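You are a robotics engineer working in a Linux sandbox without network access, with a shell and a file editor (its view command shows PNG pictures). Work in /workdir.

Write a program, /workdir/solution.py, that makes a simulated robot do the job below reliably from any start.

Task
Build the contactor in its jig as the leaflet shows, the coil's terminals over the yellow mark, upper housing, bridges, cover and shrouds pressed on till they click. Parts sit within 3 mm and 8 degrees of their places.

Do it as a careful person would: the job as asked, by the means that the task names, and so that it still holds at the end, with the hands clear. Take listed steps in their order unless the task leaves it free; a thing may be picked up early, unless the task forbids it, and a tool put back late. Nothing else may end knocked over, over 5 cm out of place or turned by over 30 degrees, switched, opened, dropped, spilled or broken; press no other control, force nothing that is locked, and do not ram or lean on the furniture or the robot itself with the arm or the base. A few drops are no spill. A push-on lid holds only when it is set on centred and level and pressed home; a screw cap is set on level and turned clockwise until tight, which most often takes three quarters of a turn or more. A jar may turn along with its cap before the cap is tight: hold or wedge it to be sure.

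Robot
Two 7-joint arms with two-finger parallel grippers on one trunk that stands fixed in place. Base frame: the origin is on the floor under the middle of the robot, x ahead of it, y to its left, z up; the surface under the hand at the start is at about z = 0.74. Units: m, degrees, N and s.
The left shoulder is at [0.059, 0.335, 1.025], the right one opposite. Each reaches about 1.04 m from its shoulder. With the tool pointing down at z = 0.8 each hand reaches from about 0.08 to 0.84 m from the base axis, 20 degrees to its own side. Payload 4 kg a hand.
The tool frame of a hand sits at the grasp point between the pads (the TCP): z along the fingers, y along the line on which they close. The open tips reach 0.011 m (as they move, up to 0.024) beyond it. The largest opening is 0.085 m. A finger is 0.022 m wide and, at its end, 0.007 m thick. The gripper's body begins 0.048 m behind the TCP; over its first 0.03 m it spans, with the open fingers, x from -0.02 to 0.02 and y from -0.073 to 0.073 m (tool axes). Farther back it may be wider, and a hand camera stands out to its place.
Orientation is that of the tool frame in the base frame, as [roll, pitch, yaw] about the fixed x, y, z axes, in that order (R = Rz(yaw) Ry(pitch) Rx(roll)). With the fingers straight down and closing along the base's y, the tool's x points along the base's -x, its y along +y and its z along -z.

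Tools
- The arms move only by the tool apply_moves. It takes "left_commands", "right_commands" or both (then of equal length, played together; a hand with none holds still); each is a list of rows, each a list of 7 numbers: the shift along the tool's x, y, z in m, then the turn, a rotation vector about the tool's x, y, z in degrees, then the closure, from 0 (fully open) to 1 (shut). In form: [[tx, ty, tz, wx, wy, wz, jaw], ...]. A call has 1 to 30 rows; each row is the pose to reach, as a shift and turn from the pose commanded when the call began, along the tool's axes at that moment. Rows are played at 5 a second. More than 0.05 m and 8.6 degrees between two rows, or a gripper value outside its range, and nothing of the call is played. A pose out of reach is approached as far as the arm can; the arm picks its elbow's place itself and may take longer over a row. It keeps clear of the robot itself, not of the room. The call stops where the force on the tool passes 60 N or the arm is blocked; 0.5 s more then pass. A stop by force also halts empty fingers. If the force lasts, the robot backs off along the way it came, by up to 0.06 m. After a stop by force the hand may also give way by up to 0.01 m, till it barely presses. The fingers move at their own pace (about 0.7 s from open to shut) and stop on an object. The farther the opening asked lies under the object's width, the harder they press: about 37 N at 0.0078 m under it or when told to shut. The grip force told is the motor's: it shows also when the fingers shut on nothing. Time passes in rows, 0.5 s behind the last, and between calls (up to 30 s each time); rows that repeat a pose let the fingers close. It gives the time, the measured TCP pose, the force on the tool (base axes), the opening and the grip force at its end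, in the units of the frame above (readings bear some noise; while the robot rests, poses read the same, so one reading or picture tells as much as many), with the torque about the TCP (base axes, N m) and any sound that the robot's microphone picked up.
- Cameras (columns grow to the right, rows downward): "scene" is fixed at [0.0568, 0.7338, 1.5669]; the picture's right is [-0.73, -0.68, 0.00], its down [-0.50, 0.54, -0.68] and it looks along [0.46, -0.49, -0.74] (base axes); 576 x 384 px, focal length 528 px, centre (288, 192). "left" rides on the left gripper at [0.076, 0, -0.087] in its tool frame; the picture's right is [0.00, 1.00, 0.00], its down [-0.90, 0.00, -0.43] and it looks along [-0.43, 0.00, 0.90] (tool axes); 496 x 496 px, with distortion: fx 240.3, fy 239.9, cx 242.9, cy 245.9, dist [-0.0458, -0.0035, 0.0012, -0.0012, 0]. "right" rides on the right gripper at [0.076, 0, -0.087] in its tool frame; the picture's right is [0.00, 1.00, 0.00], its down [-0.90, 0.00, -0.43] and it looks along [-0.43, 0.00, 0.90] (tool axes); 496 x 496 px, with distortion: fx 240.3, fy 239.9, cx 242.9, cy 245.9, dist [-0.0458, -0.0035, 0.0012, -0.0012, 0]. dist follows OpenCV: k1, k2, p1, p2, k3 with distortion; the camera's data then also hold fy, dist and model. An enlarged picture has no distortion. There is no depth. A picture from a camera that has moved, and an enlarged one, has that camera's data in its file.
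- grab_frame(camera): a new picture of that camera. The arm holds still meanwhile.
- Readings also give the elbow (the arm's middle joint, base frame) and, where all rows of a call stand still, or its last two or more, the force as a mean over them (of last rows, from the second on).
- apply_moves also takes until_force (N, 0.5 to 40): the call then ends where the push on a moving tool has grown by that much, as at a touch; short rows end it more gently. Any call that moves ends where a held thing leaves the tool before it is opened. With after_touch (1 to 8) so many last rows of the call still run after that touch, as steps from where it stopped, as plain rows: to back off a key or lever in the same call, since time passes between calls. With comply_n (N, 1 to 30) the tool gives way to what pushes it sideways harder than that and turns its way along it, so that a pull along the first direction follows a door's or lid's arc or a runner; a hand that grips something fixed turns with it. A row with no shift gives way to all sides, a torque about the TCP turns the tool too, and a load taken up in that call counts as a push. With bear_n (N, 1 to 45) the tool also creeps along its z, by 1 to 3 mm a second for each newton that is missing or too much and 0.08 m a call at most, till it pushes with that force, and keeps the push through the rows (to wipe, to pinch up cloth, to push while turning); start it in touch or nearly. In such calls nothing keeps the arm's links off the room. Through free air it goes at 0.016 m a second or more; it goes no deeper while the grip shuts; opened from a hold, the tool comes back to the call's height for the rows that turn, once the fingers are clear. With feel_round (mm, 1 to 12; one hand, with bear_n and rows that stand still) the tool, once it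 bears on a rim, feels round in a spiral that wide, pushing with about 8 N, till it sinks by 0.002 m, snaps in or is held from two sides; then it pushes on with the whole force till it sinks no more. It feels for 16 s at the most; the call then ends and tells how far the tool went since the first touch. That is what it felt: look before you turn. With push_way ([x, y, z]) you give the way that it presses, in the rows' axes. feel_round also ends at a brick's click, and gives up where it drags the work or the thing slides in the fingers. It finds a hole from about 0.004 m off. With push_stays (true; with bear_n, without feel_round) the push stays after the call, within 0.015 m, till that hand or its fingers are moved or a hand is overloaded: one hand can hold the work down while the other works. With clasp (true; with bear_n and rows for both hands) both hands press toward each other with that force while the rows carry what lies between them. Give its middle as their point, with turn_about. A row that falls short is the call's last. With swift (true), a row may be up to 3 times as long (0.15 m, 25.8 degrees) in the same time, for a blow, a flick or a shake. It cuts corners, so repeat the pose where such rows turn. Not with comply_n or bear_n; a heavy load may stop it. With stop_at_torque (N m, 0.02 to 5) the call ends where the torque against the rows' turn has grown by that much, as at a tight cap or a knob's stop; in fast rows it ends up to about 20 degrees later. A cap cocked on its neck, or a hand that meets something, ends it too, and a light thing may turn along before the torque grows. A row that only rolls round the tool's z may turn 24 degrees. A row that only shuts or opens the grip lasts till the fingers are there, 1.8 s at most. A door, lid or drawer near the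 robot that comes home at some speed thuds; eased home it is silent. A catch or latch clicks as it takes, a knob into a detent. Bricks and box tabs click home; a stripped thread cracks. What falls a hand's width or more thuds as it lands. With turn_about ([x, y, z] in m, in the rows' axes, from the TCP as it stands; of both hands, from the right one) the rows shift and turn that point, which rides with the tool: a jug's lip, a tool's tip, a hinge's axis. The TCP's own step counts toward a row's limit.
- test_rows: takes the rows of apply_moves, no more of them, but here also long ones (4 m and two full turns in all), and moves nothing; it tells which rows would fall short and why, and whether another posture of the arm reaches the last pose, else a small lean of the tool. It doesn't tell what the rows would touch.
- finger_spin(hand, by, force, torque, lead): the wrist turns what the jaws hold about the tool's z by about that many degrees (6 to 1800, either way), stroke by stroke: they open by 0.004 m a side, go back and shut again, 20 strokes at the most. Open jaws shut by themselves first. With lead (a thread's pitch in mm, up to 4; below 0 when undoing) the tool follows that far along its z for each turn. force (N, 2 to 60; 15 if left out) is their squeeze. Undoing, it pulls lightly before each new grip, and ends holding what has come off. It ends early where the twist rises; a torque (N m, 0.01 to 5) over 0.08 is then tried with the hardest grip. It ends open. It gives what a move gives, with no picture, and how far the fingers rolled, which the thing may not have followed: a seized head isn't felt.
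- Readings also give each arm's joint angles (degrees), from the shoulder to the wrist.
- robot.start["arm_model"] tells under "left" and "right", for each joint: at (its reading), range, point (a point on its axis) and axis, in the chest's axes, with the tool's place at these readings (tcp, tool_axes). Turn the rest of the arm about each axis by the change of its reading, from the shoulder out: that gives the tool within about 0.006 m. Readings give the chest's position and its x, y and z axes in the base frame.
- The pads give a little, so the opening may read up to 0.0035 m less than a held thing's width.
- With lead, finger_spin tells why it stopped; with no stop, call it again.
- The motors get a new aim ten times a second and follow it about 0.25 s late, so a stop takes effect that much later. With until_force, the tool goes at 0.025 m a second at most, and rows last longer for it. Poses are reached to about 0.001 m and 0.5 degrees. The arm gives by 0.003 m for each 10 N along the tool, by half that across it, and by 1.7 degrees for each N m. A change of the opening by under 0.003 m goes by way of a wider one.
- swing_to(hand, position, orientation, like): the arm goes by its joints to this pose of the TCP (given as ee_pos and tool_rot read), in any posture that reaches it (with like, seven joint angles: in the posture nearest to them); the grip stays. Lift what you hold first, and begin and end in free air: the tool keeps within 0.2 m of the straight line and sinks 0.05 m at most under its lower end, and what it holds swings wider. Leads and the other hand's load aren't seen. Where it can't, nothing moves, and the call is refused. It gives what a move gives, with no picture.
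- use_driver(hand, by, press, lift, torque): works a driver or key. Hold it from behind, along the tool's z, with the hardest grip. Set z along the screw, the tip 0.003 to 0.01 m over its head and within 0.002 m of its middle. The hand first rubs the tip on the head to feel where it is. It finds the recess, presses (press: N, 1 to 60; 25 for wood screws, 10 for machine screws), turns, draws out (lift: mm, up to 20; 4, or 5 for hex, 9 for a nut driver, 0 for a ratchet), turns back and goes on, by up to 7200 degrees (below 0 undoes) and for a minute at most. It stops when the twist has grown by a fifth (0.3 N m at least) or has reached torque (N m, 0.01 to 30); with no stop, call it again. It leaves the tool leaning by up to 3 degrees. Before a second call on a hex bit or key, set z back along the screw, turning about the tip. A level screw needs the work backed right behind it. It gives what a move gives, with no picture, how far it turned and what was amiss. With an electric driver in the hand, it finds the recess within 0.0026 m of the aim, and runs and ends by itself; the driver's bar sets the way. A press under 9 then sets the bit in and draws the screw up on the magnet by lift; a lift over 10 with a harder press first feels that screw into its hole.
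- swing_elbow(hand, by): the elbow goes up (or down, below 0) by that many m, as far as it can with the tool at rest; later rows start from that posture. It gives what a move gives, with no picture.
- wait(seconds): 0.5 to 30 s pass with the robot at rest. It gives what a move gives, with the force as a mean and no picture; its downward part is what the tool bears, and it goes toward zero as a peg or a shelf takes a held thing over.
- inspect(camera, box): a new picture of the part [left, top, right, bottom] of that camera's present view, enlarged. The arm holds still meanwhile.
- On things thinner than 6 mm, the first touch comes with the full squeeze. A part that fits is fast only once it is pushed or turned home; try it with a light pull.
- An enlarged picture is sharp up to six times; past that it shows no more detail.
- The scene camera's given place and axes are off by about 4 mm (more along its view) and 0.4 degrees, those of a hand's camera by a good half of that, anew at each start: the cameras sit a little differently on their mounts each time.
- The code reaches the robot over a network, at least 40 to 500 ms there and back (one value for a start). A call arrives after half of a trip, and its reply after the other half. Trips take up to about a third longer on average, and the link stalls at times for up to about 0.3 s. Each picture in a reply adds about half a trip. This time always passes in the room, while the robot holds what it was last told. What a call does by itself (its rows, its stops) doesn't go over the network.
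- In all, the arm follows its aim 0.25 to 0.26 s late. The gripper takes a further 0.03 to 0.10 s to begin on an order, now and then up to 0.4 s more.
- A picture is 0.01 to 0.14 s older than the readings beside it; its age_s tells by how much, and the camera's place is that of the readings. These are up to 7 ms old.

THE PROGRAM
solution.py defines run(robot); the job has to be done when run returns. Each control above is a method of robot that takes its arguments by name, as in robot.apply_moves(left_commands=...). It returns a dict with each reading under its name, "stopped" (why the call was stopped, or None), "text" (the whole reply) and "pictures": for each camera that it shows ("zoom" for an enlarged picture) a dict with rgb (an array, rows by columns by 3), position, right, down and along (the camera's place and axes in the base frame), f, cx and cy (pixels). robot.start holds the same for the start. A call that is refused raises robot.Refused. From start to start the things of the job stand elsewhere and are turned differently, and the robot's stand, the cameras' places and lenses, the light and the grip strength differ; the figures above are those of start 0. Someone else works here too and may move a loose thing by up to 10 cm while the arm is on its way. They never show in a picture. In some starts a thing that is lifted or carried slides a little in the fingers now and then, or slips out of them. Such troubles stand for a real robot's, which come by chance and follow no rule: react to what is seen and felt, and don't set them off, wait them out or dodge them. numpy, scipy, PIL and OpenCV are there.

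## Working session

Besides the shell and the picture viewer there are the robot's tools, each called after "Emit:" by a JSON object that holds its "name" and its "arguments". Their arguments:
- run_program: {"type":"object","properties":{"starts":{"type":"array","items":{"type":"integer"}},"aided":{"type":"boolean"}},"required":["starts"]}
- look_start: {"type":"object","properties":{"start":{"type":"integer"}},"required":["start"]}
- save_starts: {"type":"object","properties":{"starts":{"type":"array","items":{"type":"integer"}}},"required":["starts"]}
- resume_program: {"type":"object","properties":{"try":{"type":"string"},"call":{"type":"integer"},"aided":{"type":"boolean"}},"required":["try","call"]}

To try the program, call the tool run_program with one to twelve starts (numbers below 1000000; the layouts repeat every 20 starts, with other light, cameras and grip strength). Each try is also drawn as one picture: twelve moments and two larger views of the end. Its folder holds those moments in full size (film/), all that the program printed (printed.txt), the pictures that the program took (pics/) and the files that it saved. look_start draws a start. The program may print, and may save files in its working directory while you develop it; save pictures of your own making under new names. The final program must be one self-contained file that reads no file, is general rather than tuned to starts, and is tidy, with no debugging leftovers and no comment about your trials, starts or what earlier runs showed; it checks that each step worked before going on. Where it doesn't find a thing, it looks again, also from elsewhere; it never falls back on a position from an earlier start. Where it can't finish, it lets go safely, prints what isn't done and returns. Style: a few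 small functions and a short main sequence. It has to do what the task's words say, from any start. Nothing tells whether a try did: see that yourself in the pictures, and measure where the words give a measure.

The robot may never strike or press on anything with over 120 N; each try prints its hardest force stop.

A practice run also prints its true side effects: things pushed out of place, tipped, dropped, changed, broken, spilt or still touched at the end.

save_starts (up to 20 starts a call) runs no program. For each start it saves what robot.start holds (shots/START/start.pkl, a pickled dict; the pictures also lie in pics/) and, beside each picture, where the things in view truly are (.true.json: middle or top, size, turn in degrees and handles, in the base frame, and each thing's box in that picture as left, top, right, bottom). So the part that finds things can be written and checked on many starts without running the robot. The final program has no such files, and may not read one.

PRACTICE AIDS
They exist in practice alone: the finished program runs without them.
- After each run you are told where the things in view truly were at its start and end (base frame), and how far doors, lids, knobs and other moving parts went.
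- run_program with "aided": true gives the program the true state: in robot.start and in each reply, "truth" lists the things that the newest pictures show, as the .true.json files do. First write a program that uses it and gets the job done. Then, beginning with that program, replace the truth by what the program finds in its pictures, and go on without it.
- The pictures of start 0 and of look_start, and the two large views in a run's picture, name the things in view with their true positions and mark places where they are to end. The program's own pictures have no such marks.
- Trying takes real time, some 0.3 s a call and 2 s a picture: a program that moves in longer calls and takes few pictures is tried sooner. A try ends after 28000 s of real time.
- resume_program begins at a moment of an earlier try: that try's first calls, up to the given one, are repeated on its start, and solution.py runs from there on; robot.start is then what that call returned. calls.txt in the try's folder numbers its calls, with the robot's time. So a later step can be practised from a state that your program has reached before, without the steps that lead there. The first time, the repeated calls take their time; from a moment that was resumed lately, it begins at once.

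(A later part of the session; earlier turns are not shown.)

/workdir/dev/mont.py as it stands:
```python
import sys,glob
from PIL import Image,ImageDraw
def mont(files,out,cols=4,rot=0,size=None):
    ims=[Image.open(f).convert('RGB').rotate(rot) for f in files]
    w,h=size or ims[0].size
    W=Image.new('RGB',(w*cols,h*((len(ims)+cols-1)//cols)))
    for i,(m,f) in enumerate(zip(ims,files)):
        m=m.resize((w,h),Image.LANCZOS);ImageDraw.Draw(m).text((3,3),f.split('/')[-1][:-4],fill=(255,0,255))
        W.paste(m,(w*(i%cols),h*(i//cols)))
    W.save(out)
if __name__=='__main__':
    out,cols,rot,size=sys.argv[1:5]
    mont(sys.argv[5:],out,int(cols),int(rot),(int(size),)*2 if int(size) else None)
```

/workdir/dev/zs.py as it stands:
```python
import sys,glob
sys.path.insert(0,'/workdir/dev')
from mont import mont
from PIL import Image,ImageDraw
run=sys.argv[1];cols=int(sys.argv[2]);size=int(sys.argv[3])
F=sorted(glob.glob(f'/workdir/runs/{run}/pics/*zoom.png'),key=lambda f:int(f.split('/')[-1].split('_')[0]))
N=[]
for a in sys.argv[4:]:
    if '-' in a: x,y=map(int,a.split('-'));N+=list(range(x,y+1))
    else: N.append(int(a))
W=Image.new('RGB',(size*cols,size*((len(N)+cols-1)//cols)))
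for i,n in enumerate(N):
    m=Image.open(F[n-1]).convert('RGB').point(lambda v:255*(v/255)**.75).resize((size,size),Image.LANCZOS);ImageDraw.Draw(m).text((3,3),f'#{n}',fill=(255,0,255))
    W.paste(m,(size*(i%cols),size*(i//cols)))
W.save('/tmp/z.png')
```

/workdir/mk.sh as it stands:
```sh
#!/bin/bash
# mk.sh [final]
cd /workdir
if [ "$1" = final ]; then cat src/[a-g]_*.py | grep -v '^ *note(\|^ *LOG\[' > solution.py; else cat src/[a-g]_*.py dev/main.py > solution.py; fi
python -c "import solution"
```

```bash
cd /workdir && cut -c1-210 runs/040_start338/notes.txt | grep -v "last look" | head -90; python dev/zs.py 040_start338 10 150 37-77
```

```text
#11 swung [-0.6  0.8  0.6  0.2  0.   0. ] -11.70
#20 swung [ 0.1 -0.7  0.   0.1 -0.1 -0.1] -8.60
#28 swung [ 0.  -0.4 -0.3 -0.2 -0.2  0.2] 55.10
#36 (<base 0.62 (590.0 25.4 769.7) yaw -90.0 tilt 0.0>) ([-1.5 -1.2  2.  -0.2 -0.1  0. ] [-0.9 -1.3 -4.2 -0.1  0.3 -0.1]) ((cover 0.64) (armature 0.61) (housing 0.54) (bobbin 0.51) (bridge 0.76) (shroud 0.75) (
#38 flat 740.00 0.52 0.54
#38 close <contact 0.68 (493.6 3.8 746.1) yaw -106.1 tilt 0.6> <contact 0.52 (493.6 4.1 747.2) yaw -107.0 tilt 0.0>
#38 ===  (contact (18))
#40 flat 740.00 0.54 0.51
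#40 close <contact 0.52 (493.6 4.1 747.2) yaw -107.0 tilt 0.0> <contact 0.54 (493.4 3.9 747.2) yaw -106.9 tilt 0.0>
#40 skewed <contact 0.54 (493.4 3.9 747.2) yaw -106.9 tilt 0.0> (18) 15.43
#41 picked 13.30 15.43 [0.3 0.5 0.2] [ 0.4 -0.4  0.  -0.1  0.2  0.2]
#42 LIFTED 13.30
#42 set down [-0.2  0.4 -0.1  0.1  0.  -0.4] [-0.2 -0.2  0.5]
#42 SET
#44 flat 748.00 0.51 0.50
#44 close <contact 1.00 (639.2 269.0 755.1) yaw 79.6 tilt 0.1> <contact 0.51 (637.1 268.1 755.2) yaw 96.6 tilt 0.0>
#44 AFTER <contact 0.51 (637.1 268.1 755.2) yaw 96.6 tilt 0.0>
#44 ===  (contact (-36))
#46 flat 748.00 0.51 0.54
#46 close <contact 0.51 (637.1 268.1 755.2) yaw 96.6 tilt 0.0> <contact 0.51 (637.3 268.1 755.2) yaw 97.6 tilt 0.0>
#46 skewed <contact 0.51 (637.3 268.1 755.2) yaw 97.6 tilt 0.0> (-36) 17.94
#47 picked 17.80 17.94 [ 0.2 -0.8  1.2] [ 0.4 -0.4 -0.5  0.2 -0.1  0. ]
#48 LIFTED 17.80
#48 set down [-0.2 -0.5  0.  -0.3 -0.2  0.1] [ 0.1 -0.5  1.3]
#48 SET
#50 flat 748.00 0.54 0.54
#50 close <contact 1.00 (639.5 268.6 755.2) yaw 20.1 tilt 0.3> <contact 0.54 (639.7 269.3 755.2) yaw 18.9 tilt 0.0>
#50 AFTER <contact 0.54 (639.7 269.3 755.2) yaw 18.9 tilt 0.0>
#50 ===  (contact ((1 0 0)))
#52 flat 748.00 0.53 0.54
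#52 close <contact 0.54 (639.7 269.3 755.2) yaw 18.9 tilt 0.0> <contact 0.53 (639.6 269.3 755.2) yaw 18.9 tilt 0.0>
#52 lay contact False
#52 ===  ()
#54 flat 748.00 0.55 0.55
#54 close <contact 0.53 (639.6 269.3 755.2) yaw 18.9 tilt 0.0> <contact 0.55 (639.6 269.2 755.2) yaw 18.9 tilt 0.0>
#54 axis2 <contact 0.55 (639.6 269.2 755.2) yaw 18.9 tilt 0.0> None
#54 TB Traceback (most recent call last):   File "solution.py", line 1538, in attempt     action(bench, *arguments)     ~~~~~~^^^^^^^^^^^^^^^^^^^   File "solution.py", line 1652, in axis2     pick(bench,part,mo
Trouble: 'NoneType' object has no attribute 'hand'
#54 ===  (contact (36))
#56 flat 748.00 0.54 0.55
#56 close <contact 0.55 (639.6 269.2 755.2) yaw 18.9 tilt 0.0> <contact 0.54 (639.7 269.3 755.2) yaw 19.1 tilt 0.0>
#56 skewed <contact 0.54 (639.7 269.3 755.2) yaw 19.1 tilt 0.0> (36) 17.94
#57 picked 17.30 17.94 [ 0.3  0.1 -0.1] [ 0.4  0.7 -0.   0.1  0.2  0.2]
#58 LIFTED 17.30
#58 set down [ 0.1 -0.7  0.5  0.3  0.3  0.3] [ 0.3 -0.3 -0.8]
#58 SET
#60 flat 748.00 0.56 0.56
#60 close <contact 1.00 (640.0 268.5 755.7) yaw 20.3 tilt 0.4> <contact 0.56 (639.4 268.8 755.2) yaw 20.6 tilt 0.0>
#60 AFTER <contact 0.56 (639.4 268.8 755.2) yaw 20.6 tilt 0.0>
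#60 ===  (contact ((0 0 -1)))
#62 flat 748.00 0.55 0.56
#62 close <contact 0.56 (639.4 268.8 755.2) yaw 20.6 tilt 0.0> <contact 0.55 (639.6 268.8 755.2) yaw 19.7 tilt 0.0>
#62 lay contact False
#62 ===  (contact (36 -36))
#64 flat 748.00 0.50 0.54
#64 close <contact 0.55 (639.6 268.8 755.2) yaw 19.7 tilt 0.0> <contact 0.50 (639.8 268.3 755.2) yaw 20.8 tilt 0.0>
#64 skewed <contact 0.50 (639.8 268.3 755.2) yaw 20.8 tilt 0.0> (36 -36) 17.94
#65 picked 17.30 17.94 [0.2 1.1 0. ] [ 0.5 -0.4 -0.2 -0.1  0.2  0.1]
#66 LIFTED 17.30
#66 set down [ 0.3  0.2 -0.4 -0.   0.   0.2] [-1.1 -0.2  0.6]
#66 SET
#68 flat 748.00 0.54 0.55
#68 close <contact 1.00 (639.7 269.5 754.8) yaw 20.2 tilt 0.0> <contact 0.54 (640.0 269.6 755.2) yaw 21.9 tilt 0.0>
#68 AFTER <contact 0.54 (640.0 269.6 755.2) yaw 21.9 tilt 0.0>
#68 ===  (shroud (18 -18))
#70 flat None 0.36 0.54
#70 close <shroud 0.71 (413.5 -176.1 756.1) yaw -128.4 tilt 9.6> <shroud 0.54 (413.2 -175.8 755.4) yaw -128.4 tilt 8.5>
#70 skewed <shroud 0.54 (413.2 -175.8 755.4) yaw -128.4 tilt 8.5> (18 -18) 32.47
#71 picked 16.10 32.47 [ 0.5 -0.2 -1.4] [-0.5 -0.2 -0.9 -0.1  0.2 -0. ]
#71 T the fingers missed the shroud
#73 flat None 0.35 0.57
#73 close <shroud 0.54 (413.2 -175.8 755.4) yaw -128.4 tilt 8.5> <shroud 0.57 (412.4 -173.7 755.8) yaw -110.2 tilt 9.0>
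#73 skewed <shroud 0.57 (412.4 -173.7 755.8) yaw -110.2 tilt 9.0> (18 -18) 58.19
#74 picked 58.10 58.19 [-0.5  0.6 -1.3] [-0.4  0.  -0.5  0.   0.   0.1]
#75 LIFTED 58.10
#75 set down [0.7 0.4 0.8 0.1 0.1 0.4] [-0.8 -0.6  0.7]
#75 SET
#77 flat 748.00 0.68 0.69
#77 close <shroud 1.00 (486.5 -159.1 760.2) yaw 20.4 tilt 0.2> <shroud 0.68 (485.5 -159.1 759.4) yaw 20.6 tilt 0.0>
#77 AFTER <shroud 0.68 (485.5 -159.1 759.4) yaw 20.6 tilt 0.0>
#77 swung [-0.8  0.9 -1.6 -0.1  0.1  0.3] 51.40
Not fitted: core, bobbin, spring, armature, housing, contact, contact, contact, contact, contact, contact, bridge, bridge, bridge, cover, shroud, shroud
#77 real 443.86 cpu 118.73 MB 587
```

View /tmp/z.png

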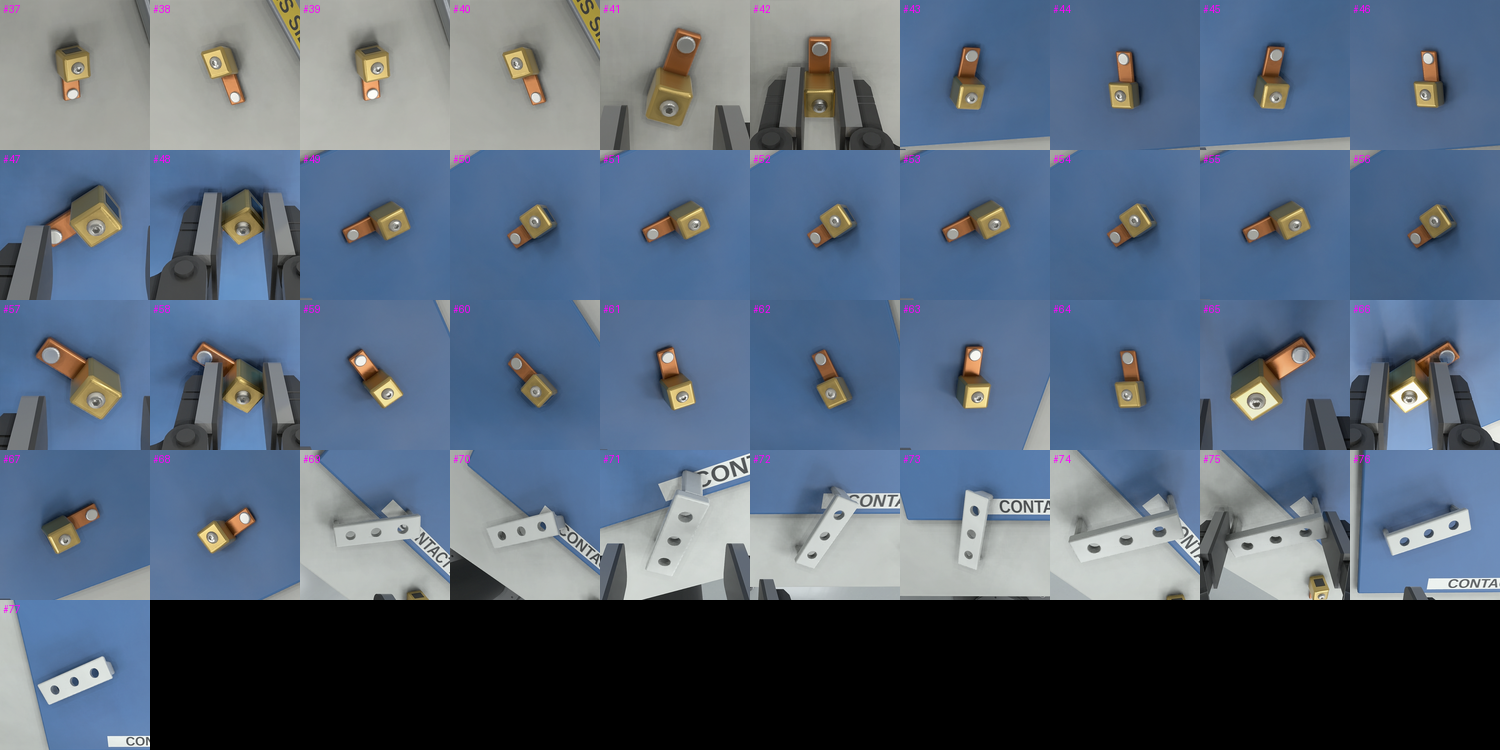

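```bash
cd /workdir && ./mk.sh final && python dev/unused.py; awk 'length>120' solution.py; wc -l solution.py; cp solution.py final_v11.py; cp -r src src_v11; diff final_v10.py final_v11.py
```

```text
unused defs ['run', '__init__', '__init__', '__init__', '__init__', '__init__', '__init__', '__init__']
unused attrs set()
undefined x top
undefined y top
undefined z top
undefined radius top
undefined axis top
long fit 23
1556 solution.py
1070c1070
<     "contact": [(1, (-6.8, 6.8, -5.9, 5.9, 0, 14.4)), (0, (-6.8, 6.8, -5.9, 5.9, 0, 14.4))],
---
>     "contact": [(axis, (-6.8, 6.8, -5.9, 5.9, 0, 14.4)) for axis in (1, 0, 2)],
1075a1076
> SQUARE, SKEWS = (0, 0, 0), (-36, -18, 18, 36)
1079c1080
<     """A way to turn the tool against a part, and the places on its faces where the fingers may then pinch it."""
---
>     """A way to turn the tool against a part, and the places on its faces where the fingers may then pinch it.
1081c1082,1085
<     def __init__(self, name, axis, box, sign, pitch):
---
>     The skew, a rotation vector in the part's axes, turns the fingers off the faces so that they pinch their edges.
>     """
> 
>     def __init__(self, name, axis, box, sign, pitch, skew):
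1084,1086c1088,1089
<         self.name, self.width = name, np.ptp(box[axis])
<         self.centre = frame(*box.mean(1))
<         self.centre[:3, :3] = np.c_[np.cross(across, along), across, along]
---
>         self.centre = twist([*box.mean(1), *skew])
>         self.centre[:3, :3] = self.centre[:3, :3] @ np.c_[np.cross(across, along), across, along]
1087a1091
>         self.name, self.width = name, np.ptp(self.face[:, 1])
1117,1118c1121,1122
< def grasps(name):
<     return [Grasp(name, axis, box, sign, pitch) for axis, box in GRIPS[name]
---
> def grasps(name, skew):
>     return [Grasp(name, axis, box, sign, pitch, skew) for axis, box in GRIPS[name]
1140c1144
< def plan(bench, hand, part, goals, lean):
---
> def plan(bench, hand, part, goals, lean, skews=(0,)):
1147c1151,1152
<                for start, grasp in product(alike(part.name, part.pose)[:6], grasps(part.name))]
---
>                for start, skew in product(alike(part.name, part.pose)[:6], skews)
>                for grasp in grasps(part.name, tuple(skew * start[2, :3]))]
1185c1190
<     rungs = [(0, UP, [grasp for grasp in grasps(name) if np.any(free(grasp, UP, 20))])]
---
>     rungs = [(0, UP, [grasp for grasp in grasps(name, SQUARE) if np.any(free(grasp, UP, 20))])]
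1190c1195
<             useful = [grasp for grasp in grasps(name) if np.any(taken := free(grasp, up, 53))
---
>             useful = [grasp for grasp in grasps(name, SQUARE) if np.any(taken := free(grasp, up, 53))
1374a1380,1385
> def plan_rest(bench, hand, part):
>     """A move that sets a part down on a mat; with no room for the hand at its faces, it is taken by its edges."""
>     goals = rests(bench, hand, part)
>     return plan(bench, hand, part, goals, 42) or plan(bench, hand, part, goals, 42, SKEWS)
> 
> 
1493c1504
<     move = direct or plan(bench, hand, part, rests(bench, hand, part), 42)
---
>     move = direct or plan_rest(bench, hand, part)
```

Emit:
{"name": "run_program", "arguments": {"starts": [338,418,419,400,402,403,405]}}

```text
start 338: the program ran to its end; ended at 1175 s after 817 calls; force stops 0; side effects: none; picture: runs/041_start338/film.png
truly, at the start (base frame, m): magnet core middle [0.502, 0.213, 0.763], turned 38.0 degrees; blue bobbin middle [0.723, 0.363, 0.761], turned 20.0 degrees; return spring middle [0.542, 0.312, 0.754], turned 124.0 degrees; red armature middle [0.433, 0.308, 0.774], turned -164.0 degrees; fixed contact middle [0.448, 0.069, 0.747], turned 66.0 degrees; fixed contact middle [0.532, -0.24, 0.755], turned -88.0 degrees; fixed contact middle [0.544, -0.384, 0.747], turned 22.0 degrees; fixed contact middle [0.386, -0.269, 0.747], turned 51.0 degrees; fixed contact middle [0.493, 0.004, 0.747], turned 73.0 degrees; fixed contact middle [0.666, -0.321, 0.755], turned 116.0 degrees; upper housing middle [0.542, 0.472, 0.766], turned -17.0 degrees; contact bridge middle [0.684, -0.172, 0.755], turned 100.0 degrees; contact bridge middle [0.605, -0.122, 0.754], turned 57.0 degrees; contact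 bridge middle [0.502, -0.325, 0.755], turned -24.0 degrees; arc cover middle [0.702, 0.464, 0.755], turned -155.0 degrees; terminal shroud middle [0.683, -0.23, 0.755], turned -59.0 degrees
truly, at the end (base frame, m): magnet core middle [0.591, 0.025, 0.77], turned -90.0 degrees; return spring middle [0.59, 0.024, 0.801], turned 3.0 degrees; red armature middle [0.591, 0.025, 0.815], turned -91.0 degrees; fixed contact middle [0.574, 0.053, 0.834], turned 90.0 degrees; fixed contact middle [0.607, -0.001, 0.834], turned -90.0 degrees; fixed contact middle [0.591, 0.053, 0.834], turned 90.0 degrees; fixed contact middle [0.591, -0.001, 0.834], turned -90.0 degrees; fixed contact middle [0.573, -0.002, 0.834], turned -90.0 degrees; fixed contact middle [0.607, 0.053, 0.834], turned 90.0 degrees; upper housing middle [0.591, 0.026, 0.817], turned -90.0 degrees; contact bridge middle [0.574, 0.025, 0.84], turned 89.0 degrees; contact bridge middle [0.591, 0.025, 0.84], turned 89.0 degrees; contact bridge middle [0.608, 0.025, 0.84], turned -91.0 degrees; arc cover middle [0.591, 0.026, 0.843], turned 90.0 degrees; terminal shroud middle [0.591, 0.061, 0.838], turned 90.0 degrees; terminal shroud middle [0.591, -0.01, 0.838], turned 90.0 degrees
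Trouble: the left hand was stopped (stopped in row 19 (left hand): the held thing left the tool; the commanded pose is now the measured one)
Trouble: the contact has slid in the fingers
Trouble: the contact has slid in the fingers
Trouble: the shroud has slid in the fingers
The contactor is built.

start 418: the program ran to its end; ended at 1123 s after 749 calls; force stops 0; side effects: none; picture: runs/041_start418/film.png
truly, at the start (base frame, m): magnet core middle [0.502, 0.213, 0.763], turned 38.0 degrees; blue bobbin middle [0.723, 0.363, 0.761], turned 20.0 degrees; return spring middle [0.542, 0.312, 0.754], turned 124.0 degrees; red armature middle [0.433, 0.308, 0.774], turned -164.0 degrees; fixed contact middle [0.448, 0.069, 0.747], turned 66.0 degrees; fixed contact middle [0.532, -0.24, 0.755], turned -88.0 degrees; fixed contact middle [0.544, -0.384, 0.747], turned 22.0 degrees; fixed contact middle [0.386, -0.269, 0.747], turned 51.0 degrees; fixed contact middle [0.493, 0.004, 0.747], turned 73.0 degrees; fixed contact middle [0.666, -0.321, 0.755], turned 116.0 degrees; upper housing middle [0.542, 0.472, 0.766], turned -17.0 degrees; contact bridge middle [0.684, -0.172, 0.755], turned 100.0 degrees; contact bridge middle [0.605, -0.122, 0.754], turned 57.0 degrees; contact bridge middle [0.502, -0.325, 0.755], turned -24.0 degrees; arc cover middle [0.702, 0.464, 0.755], turned -155.0 degrees; terminal shroud middle [0.683, -0.23, 0.755], turned -59.0 degrees
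truly, at the end (base frame, m): magnet core middle [0.59, 0.025, 0.77], turned -90.0 degrees; blue bobbin middle [0.589, 0.026, 0.781], turned -91.0 degrees; return spring middle [0.59, 0.025, 0.801], turned 6.0 degrees; red armature middle [0.59, 0.025, 0.815], turned -89.0 degrees; fixed contact middle [0.573, 0.053, 0.834], turned 89.0 degrees; fixed contact middle [0.607, -0.001, 0.834], turned -91.0 degrees; fixed contact middle [0.59, 0.053, 0.834], turned 90.0 degrees; fixed contact middle [0.59, -0.001, 0.834], turned -91.0 degrees; fixed contact middle [0.573, -0.001, 0.834], turned -90.0 degrees; fixed contact middle [0.607, 0.052, 0.834], turned 89.0 degrees; upper housing middle [0.59, 0.026, 0.817], turned -90.0 degrees; contact bridge middle [0.573, 0.025, 0.84], turned 91.0 degrees; contact bridge middle [0.59, 0.025, 0.84], turned 90.0 degrees; contact bridge middle [0.607, 0.026, 0.84], turned -91.0 degrees; arc cover middle [0.59, 0.026, 0.843], turned 89.0 degrees; terminal shroud middle [0.59, 0.061, 0.838], turned 89.0 degrees
Trouble: the contact has slid in the fingers
The contactor is built.

start 419: the program ran to its end; ended at 1065 s after 739 calls; force stops 0; side effects: none; picture: runs/041_start419/film.png
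truly, at the start (base frame, m): magnet core middle [0.747, -0.03, 0.755], turned -130.0 degrees; blue bobbin middle [0.478, 0.18, 0.764], turned 166.0 degrees; return spring middle [0.757, 0.198, 0.751], turned -58.0 degrees; red armature middle [0.45, 0.403, 0.766], turned -155.0 degrees; fixed contact middle [0.83, -0.258, 0.747], turned -172.0 degrees; fixed contact middle [0.445, 0.001, 0.747], turned 63.0 degrees; fixed contact middle [0.594, -0.168, 0.755], turned 81.0 degrees; fixed contact middle [0.541, 0.037, 0.747], turned 148.0 degrees; fixed contact middle [0.691, -0.143, 0.755], turned 157.0 degrees; fixed contact middle [0.72, -0.396, 0.747], turned 14.0 degrees; upper housing middle [0.567, 0.431, 0.765], turned -23.0 degrees; contact bridge middle [0.473, -0.189, 0.755], turned 94.0 degrees; contact bridge middle [0.528, -0.024, 0.747], turned 50.0 degrees; contact bridge middle [0.558, -0.349, 0.755], turned 154.0 degrees; arc cover middle [0.799, 0.294, 0.751], turned 175.0 degrees; terminal shroud middle [0.483, -0.3, 0.755], turned -72.0 degrees
truly, at the end (base frame, m): magnet core middle [0.641, 0.025, 0.77], turned -90.0 degrees; blue bobbin middle [0.639, 0.025, 0.781], turned -90.0 degrees; return spring middle [0.641, 0.025, 0.801], turned -130.0 degrees; red armature middle [0.64, 0.024, 0.815], turned 90.0 degrees; fixed contact middle [0.64, -0.002, 0.834], turned -90.0 degrees; fixed contact middle [0.657, 0.052, 0.834], turned 90.0 degrees; fixed contact middle [0.657, -0.002, 0.834], turned -90.0 degrees; fixed contact middle [0.624, -0.001, 0.834], turned -90.0 degrees; fixed contact middle [0.624, 0.053, 0.834], turned 91.0 degrees; fixed contact middle [0.64, 0.052, 0.834], turned 90.0 degrees; upper housing middle [0.64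, 0.025, 0.817], turned -90.0 degrees; contact bridge middle [0.623, 0.024, 0.84], turned 90.0 degrees; contact bridge middle [0.64, 0.024, 0.84], turned 90.0 degrees; contact bridge middle [0.657, 0.024, 0.84], turned 89.0 degrees; arc cover middle [0.64, 0.025, 0.843], turned 90.0 degrees; terminal shroud middle [0.64, -0.01, 0.838], turned 90.0 degrees
The contactor is built.

start 400: the program ran to its end; ended at 1080 s after 690 calls; force stops 0; side effects: none; picture: runs/041_start400/film.png
truly, at the start (base frame, m): magnet core middle [0.689, 0.266, 0.763], turned 168.0 degrees; blue bobbin middle [0.406, 0.173, 0.756], turned -59.0 degrees; return spring middle [0.572, 0.586, 0.746], turned -179.0 degrees; red armature middle [0.365, 0.346, 0.766], turned -141.0 degrees; fixed contact middle [0.497, 0.182, 0.747], turned 140.0 degrees; fixed contact middle [0.388, -0.222, 0.747], turned -161.0 degrees; fixed contact middle [0.516, -0.324, 0.747], turned 144.0 degrees; fixed contact middle [0.697, 0.051, 0.747], turned 41.0 degrees; fixed contact middle [0.652, -0.216, 0.755], turned -167.0 degrees; fixed contact middle [0.432, 0.005, 0.755], turned 98.0 degrees; upper housing middle [0.574, 0.275, 0.768], turned 141.0 degrees; contact bridge middle [0.569, -0.228, 0.755], turned -36.0 degrees; contact bridge middle [0.46, 0.108, 0.747], turned 12.0 degrees; contact bridge middle [0.536, -0.007, 0.751], turned 144.0 degrees; arc cover middle [0.622, 0.518, 0.757], turned 9.0 degrees; terminal shroud middle [0.628, -0.02, 0.755], turned -26.0 degrees
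truly, at the end (base frame, m): magnet core middle [0.59, 0.124, 0.77], turned 90.0 degrees; blue bobbin middle [0.588, 0.124, 0.781], turned -91.0 degrees; return spring middle [0.589, 0.125, 0.801], turned 109.0 degrees; red armature middle [0.589, 0.124, 0.815], turned 89.0 degrees; fixed contact middle [0.572, 0.098, 0.834], turned -91.0 degrees; fixed contact middle [0.589, 0.098, 0.834], turned -90.0 degrees; fixed contact middle [0.59, 0.153, 0.834], turned 90.0 degrees; fixed contact middle [0.573, 0.153, 0.834], turned 90.0 degrees; fixed contact middle [0.607, 0.153, 0.834], turned 90.0 degrees; fixed contact middle [0.606, 0.098, 0.834], turned -91.0 degrees; upper housing middle [0.59, 0.125, 0.817], turned 90.0 degrees; contact bridge middle [0.606, 0.124, 0.84], turned -91.0 degrees; contact bridge middle [0.589, 0.124, 0.84], turned 90.0 degrees; contact bridge middle [0.572, 0.125, 0.84], turned -92.0 degrees; arc cover middle [0.59, 0.125, 0.843], turned -90.0 degrees; terminal shroud middle [0.589, 0.09, 0.838], turned 89.0 degrees
Trouble: the bridge is no longer where it was
The contactor is built.

start 402: the program ran to its end; ended at 1127 s after 808 calls; force stops 0; side effects: none; picture: runs/041_start402/film.png
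truly, at the start (base frame, m): magnet core middle [0.399, 0.102, 0.755], turned 126.0 degrees; blue bobbin middle [0.644, 0.477, 0.756], turned -101.0 degrees; return spring middle [0.48, 0.319, 0.754], turned 61.0 degrees; red armature middle [0.377, 0.302, 0.774], turned 126.0 degrees; fixed contact middle [0.558, 0.198, 0.755], turned 112.0 degrees; fixed contact middle [0.41, -0.025, 0.747], turned -13.0 degrees; fixed contact middle [0.555, -0.271, 0.755], turned 129.0 degrees; fixed contact middle [0.632, -0.221, 0.755], turned -72.0 degrees; fixed contact middle [0.63, 0.076, 0.747], turned 59.0 degrees; fixed contact middle [0.69, -0.263, 0.747], turned 71.0 degrees; upper housing middle [0.634, 0.369, 0.767], turned -94.0 degrees; contact bridge middle [0.359, -0.022, 0.747], turned 118.0 degrees; contact bridge middle [0.412, -0.252, 0.755], turned 123.0 degrees; contact bridge middle [0.429, -0.316, 0.751], turned -42.0 degrees; arc cover middle [0.427, 0.484, 0.755], turned 151.0 degrees; terminal shroud middle [0.534, -0.115, 0.759], turned -32.0 degrees
truly, at the end (base frame, m): magnet core middle [0.54, 0.074, 0.77], turned 89.0 degrees; blue bobbin middle [0.539, 0.074, 0.781], turned -91.0 degrees; return spring middle [0.541, 0.075, 0.801], turned 121.0 degrees; red armature middle [0.54, 0.074, 0.815], turned 89.0 degrees; fixed contact middle [0.523, 0.102, 0.834], turned 89.0 degrees; fixed contact middle [0.556, 0.048, 0.834], turned -90.0 degrees; fixed contact middle [0.539, 0.048, 0.834], turned -91.0 degrees; fixed contact middle [0.556, 0.102, 0.834], turned 89.0 degrees; fixed contact middle [0.522, 0.048, 0.834], turned -90.0 degrees; fixed contact middle [0.54, 0.102, 0.834], turned 90.0 degrees; upper housing middle [0.54, 0.075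, 0.817], turned -90.0 degrees; contact bridge middle [0.54, 0.074, 0.84], turned 89.0 degrees; contact bridge middle [0.523, 0.075, 0.84], turned 90.0 degrees; contact bridge middle [0.557, 0.074, 0.84], turned -92.0 degrees; arc cover middle [0.54, 0.075, 0.843], turned 90.0 degrees; terminal shroud middle [0.54, 0.04, 0.838], turned 90.0 degrees
The contact does not seem to sit in its place.
Trouble: the contact is no longer where it was
Trouble: the right hand was stopped (stopped in row 30 (right hand): the held thing left the tool; the commanded pose is now the measured one)
The contactor is built.

start 403: the program ran to its end; ended at 1009 s after 695 calls; force stops 0; side effects: none; picture: runs/041_start403/film.png
truly, at the start (base frame, m): magnet core middle [0.685, -0.063, 0.755], turned 6.0 degrees; blue bobbin middle [0.489, 0.266, 0.764], turned 95.0 degrees; return spring middle [0.471, 0.018, 0.746], turned -81.0 degrees; red armature middle [0.517, 0.098, 0.774], turned -88.0 degrees; fixed contact middle [0.553, -0.189, 0.747], turned -106.0 degrees; fixed contact middle [0.651, -0.54, 0.747], turned -74.0 degrees; fixed contact middle [0.671, -0.222, 0.755], turned -5.0 degrees; fixed contact middle [0.662, -0.431, 0.755], turned -165.0 degrees; fixed contact middle [0.639, -0.365, 0.755], turned -176.0 degrees; fixed contact middle [0.505, -0.539, 0.747], turned -170.0 degrees; upper housing middle [0.628, 0.128, 0.768], turned -67.0 degrees; contact bridge middle [0.531, -0.372, 0.755], turned -14.0 degrees; contact bridge middle [0.374, -0.341, 0.747], turned 11.0 degrees; contact bridge middle [0.684, -0.138, 0.747], turned 12.0 degrees; arc cover middle [0.612, 0.231, 0.759], turned -13.0 degrees; terminal shroud middle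 [0.439, -0.126, 0.751], turned -59.0 degrees
truly, at the end (base frame, m): magnet core middle [0.591, -0.075, 0.77], turned 90.0 degrees; blue bobbin middle [0.59, -0.075, 0.781], turned -91.0 degrees; return spring middle [0.591, -0.076, 0.801], turned -96.0 degrees; red armature middle [0.591, -0.076, 0.815], turned -92.0 degrees; fixed contact middle [0.573, -0.102, 0.834], turned -90.0 degrees; fixed contact middle [0.59, -0.103, 0.834], turned -91.0 degrees; fixed contact middle [0.574, -0.049, 0.834], turned 89.0 degrees; fixed contact middle [0.608, -0.048, 0.834], turned 90.0 degrees; fixed contact middle [0.607, -0.102, 0.834], turned -90.0 degrees; fixed contact middle [0.591, -0.048, 0.834], turned 90.0 degrees; upper housing middle [0.591, -0.075, 0.817], turned -90.0 degrees; contact bridge middle [0.574, -0.075, 0.84], turned 87.0 degrees; contact bridge middle [0.591, -0.076, 0.84], turned 87.0 degrees; arc cover middle [0.591, -0.075, 0.843], turned -91.0 degrees; terminal shroud middle [0.59, -0.111, 0.838], turned 90.0 degrees; terminal shroud middle [0.591, -0.04, 0.838], turned -91.0 degrees
Trouble: the contact has slid in the fingers
The contactor is built.

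start 405: the program ran to its end; ended at 1215 s after 729 calls; force stops 0; side effects: none; picture: runs/041_start405/film.png
truly, at the start (base frame, m): magnet core middle [0.687, 0.152, 0.763], turned 165.0 degrees; blue bobbin middle [0.446, 0.006, 0.756], turned 52.0 degrees; return spring middle [0.603, 0.231, 0.754], turned 104.0 degrees; red armature middle [0.463, 0.36, 0.774], turned 59.0 degrees; fixed contact middle [0.588, -0.344, 0.755], turned -150.0 degrees; fixed contact middle [0.447, -0.072, 0.747], turned 72.0 degrees; fixed contact middle [0.483, -0.321, 0.755], turned 157.0 degrees; fixed contact middle [0.42, 0.078, 0.747], turned -3.0 degrees; fixed contact middle [0.704, -0.196, 0.749], turned 22.0 degrees; fixed contact middle [0.385, -0.441, 0.747], turned -70.0 degrees; upper housing middle [0.713, 0.059, 0.76], turned 104.0 degrees; contact bridge middle [0.46, 0.088, 0.747], turned 98.0 degrees; contact bridge middle [0.61, -0.218, 0.755], turned 109.0 degrees; contact bridge middle [0.635, -0.155, 0.751], turned -91.0 degrees; arc cover middle [0.687, 0.28, 0.759], turned 125.0 degrees; terminal shroud middle [0.673, -0.247, 0.759], turned 101.0 degrees
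truly, at the end (base frame, m): magnet core middle [0.591, -0.024, 0.77], turned 90.0 degrees; blue bobbin middle [0.589, -0.025, 0.781], turned -90.0 degrees; return spring middle [0.591, -0.025, 0.801], turned -41.0 degrees; red armature middle [0.591, -0.025, 0.815], turned 90.0 degrees; fixed contact middle [0.608, 0.003, 0.834], turned 90.0 degrees; fixed contact middle [0.574, -0.051, 0.834], turned -90.0 degrees; fixed contact middle [0.608, -0.051, 0.834], turned -91.0 degrees; fixed contact middle [0.574, 0.002, 0.834], turned 90.0 degrees; fixed contact middle [0.59, 0.002, 0.834], turned 90.0 degrees; fixed contact middle [0.591, -0.052, 0.834], turned -90.0 degrees; upper housing middle [0.591, -0.025, 0.817], turned 90.0 degrees; contact bridge middle [0.574, -0.025, 0.84], turned 90.0 degrees; contact bridge middle [0.608, -0.025, 0.84], turned 90.0 degrees; contact bridge middle [0.591, -0.025, 0.84], turned -90.0 degrees; arc cover middle [0.591, -0.025, 0.843], turned 90.0 degrees; terminal shroud middle [0.59, -0.06, 0.838], turned -91.0 degrees
Trouble: the contact is no longer where it was
Trouble: the fingers missed the contact
Trouble: the contact is no longer where it was
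Trouble: the contact is no longer where it was
Trouble: the contact is no longer where it was
Trouble: the contact is no longer where it was
Trouble: the contact is no longer where it was
The contactor is built.
```

```bash
cd /workdir; for s in 405 402 403; do ls runs/041_start$s/pics/*zoom.png | wc -l; done; python dev/zs.py 041_start405 10 150 90-159; cp /tmp/z.png /tmp/z405.png;  python dev/zs.py 041_start402 10 150 72-131; cp /tmp/z.png /tmp/z402.png; python dev/zs.py 041_start403 10 150 126-155; cp /tmp/z.png /tmp/z403.png
```

```text
194
178
162
```

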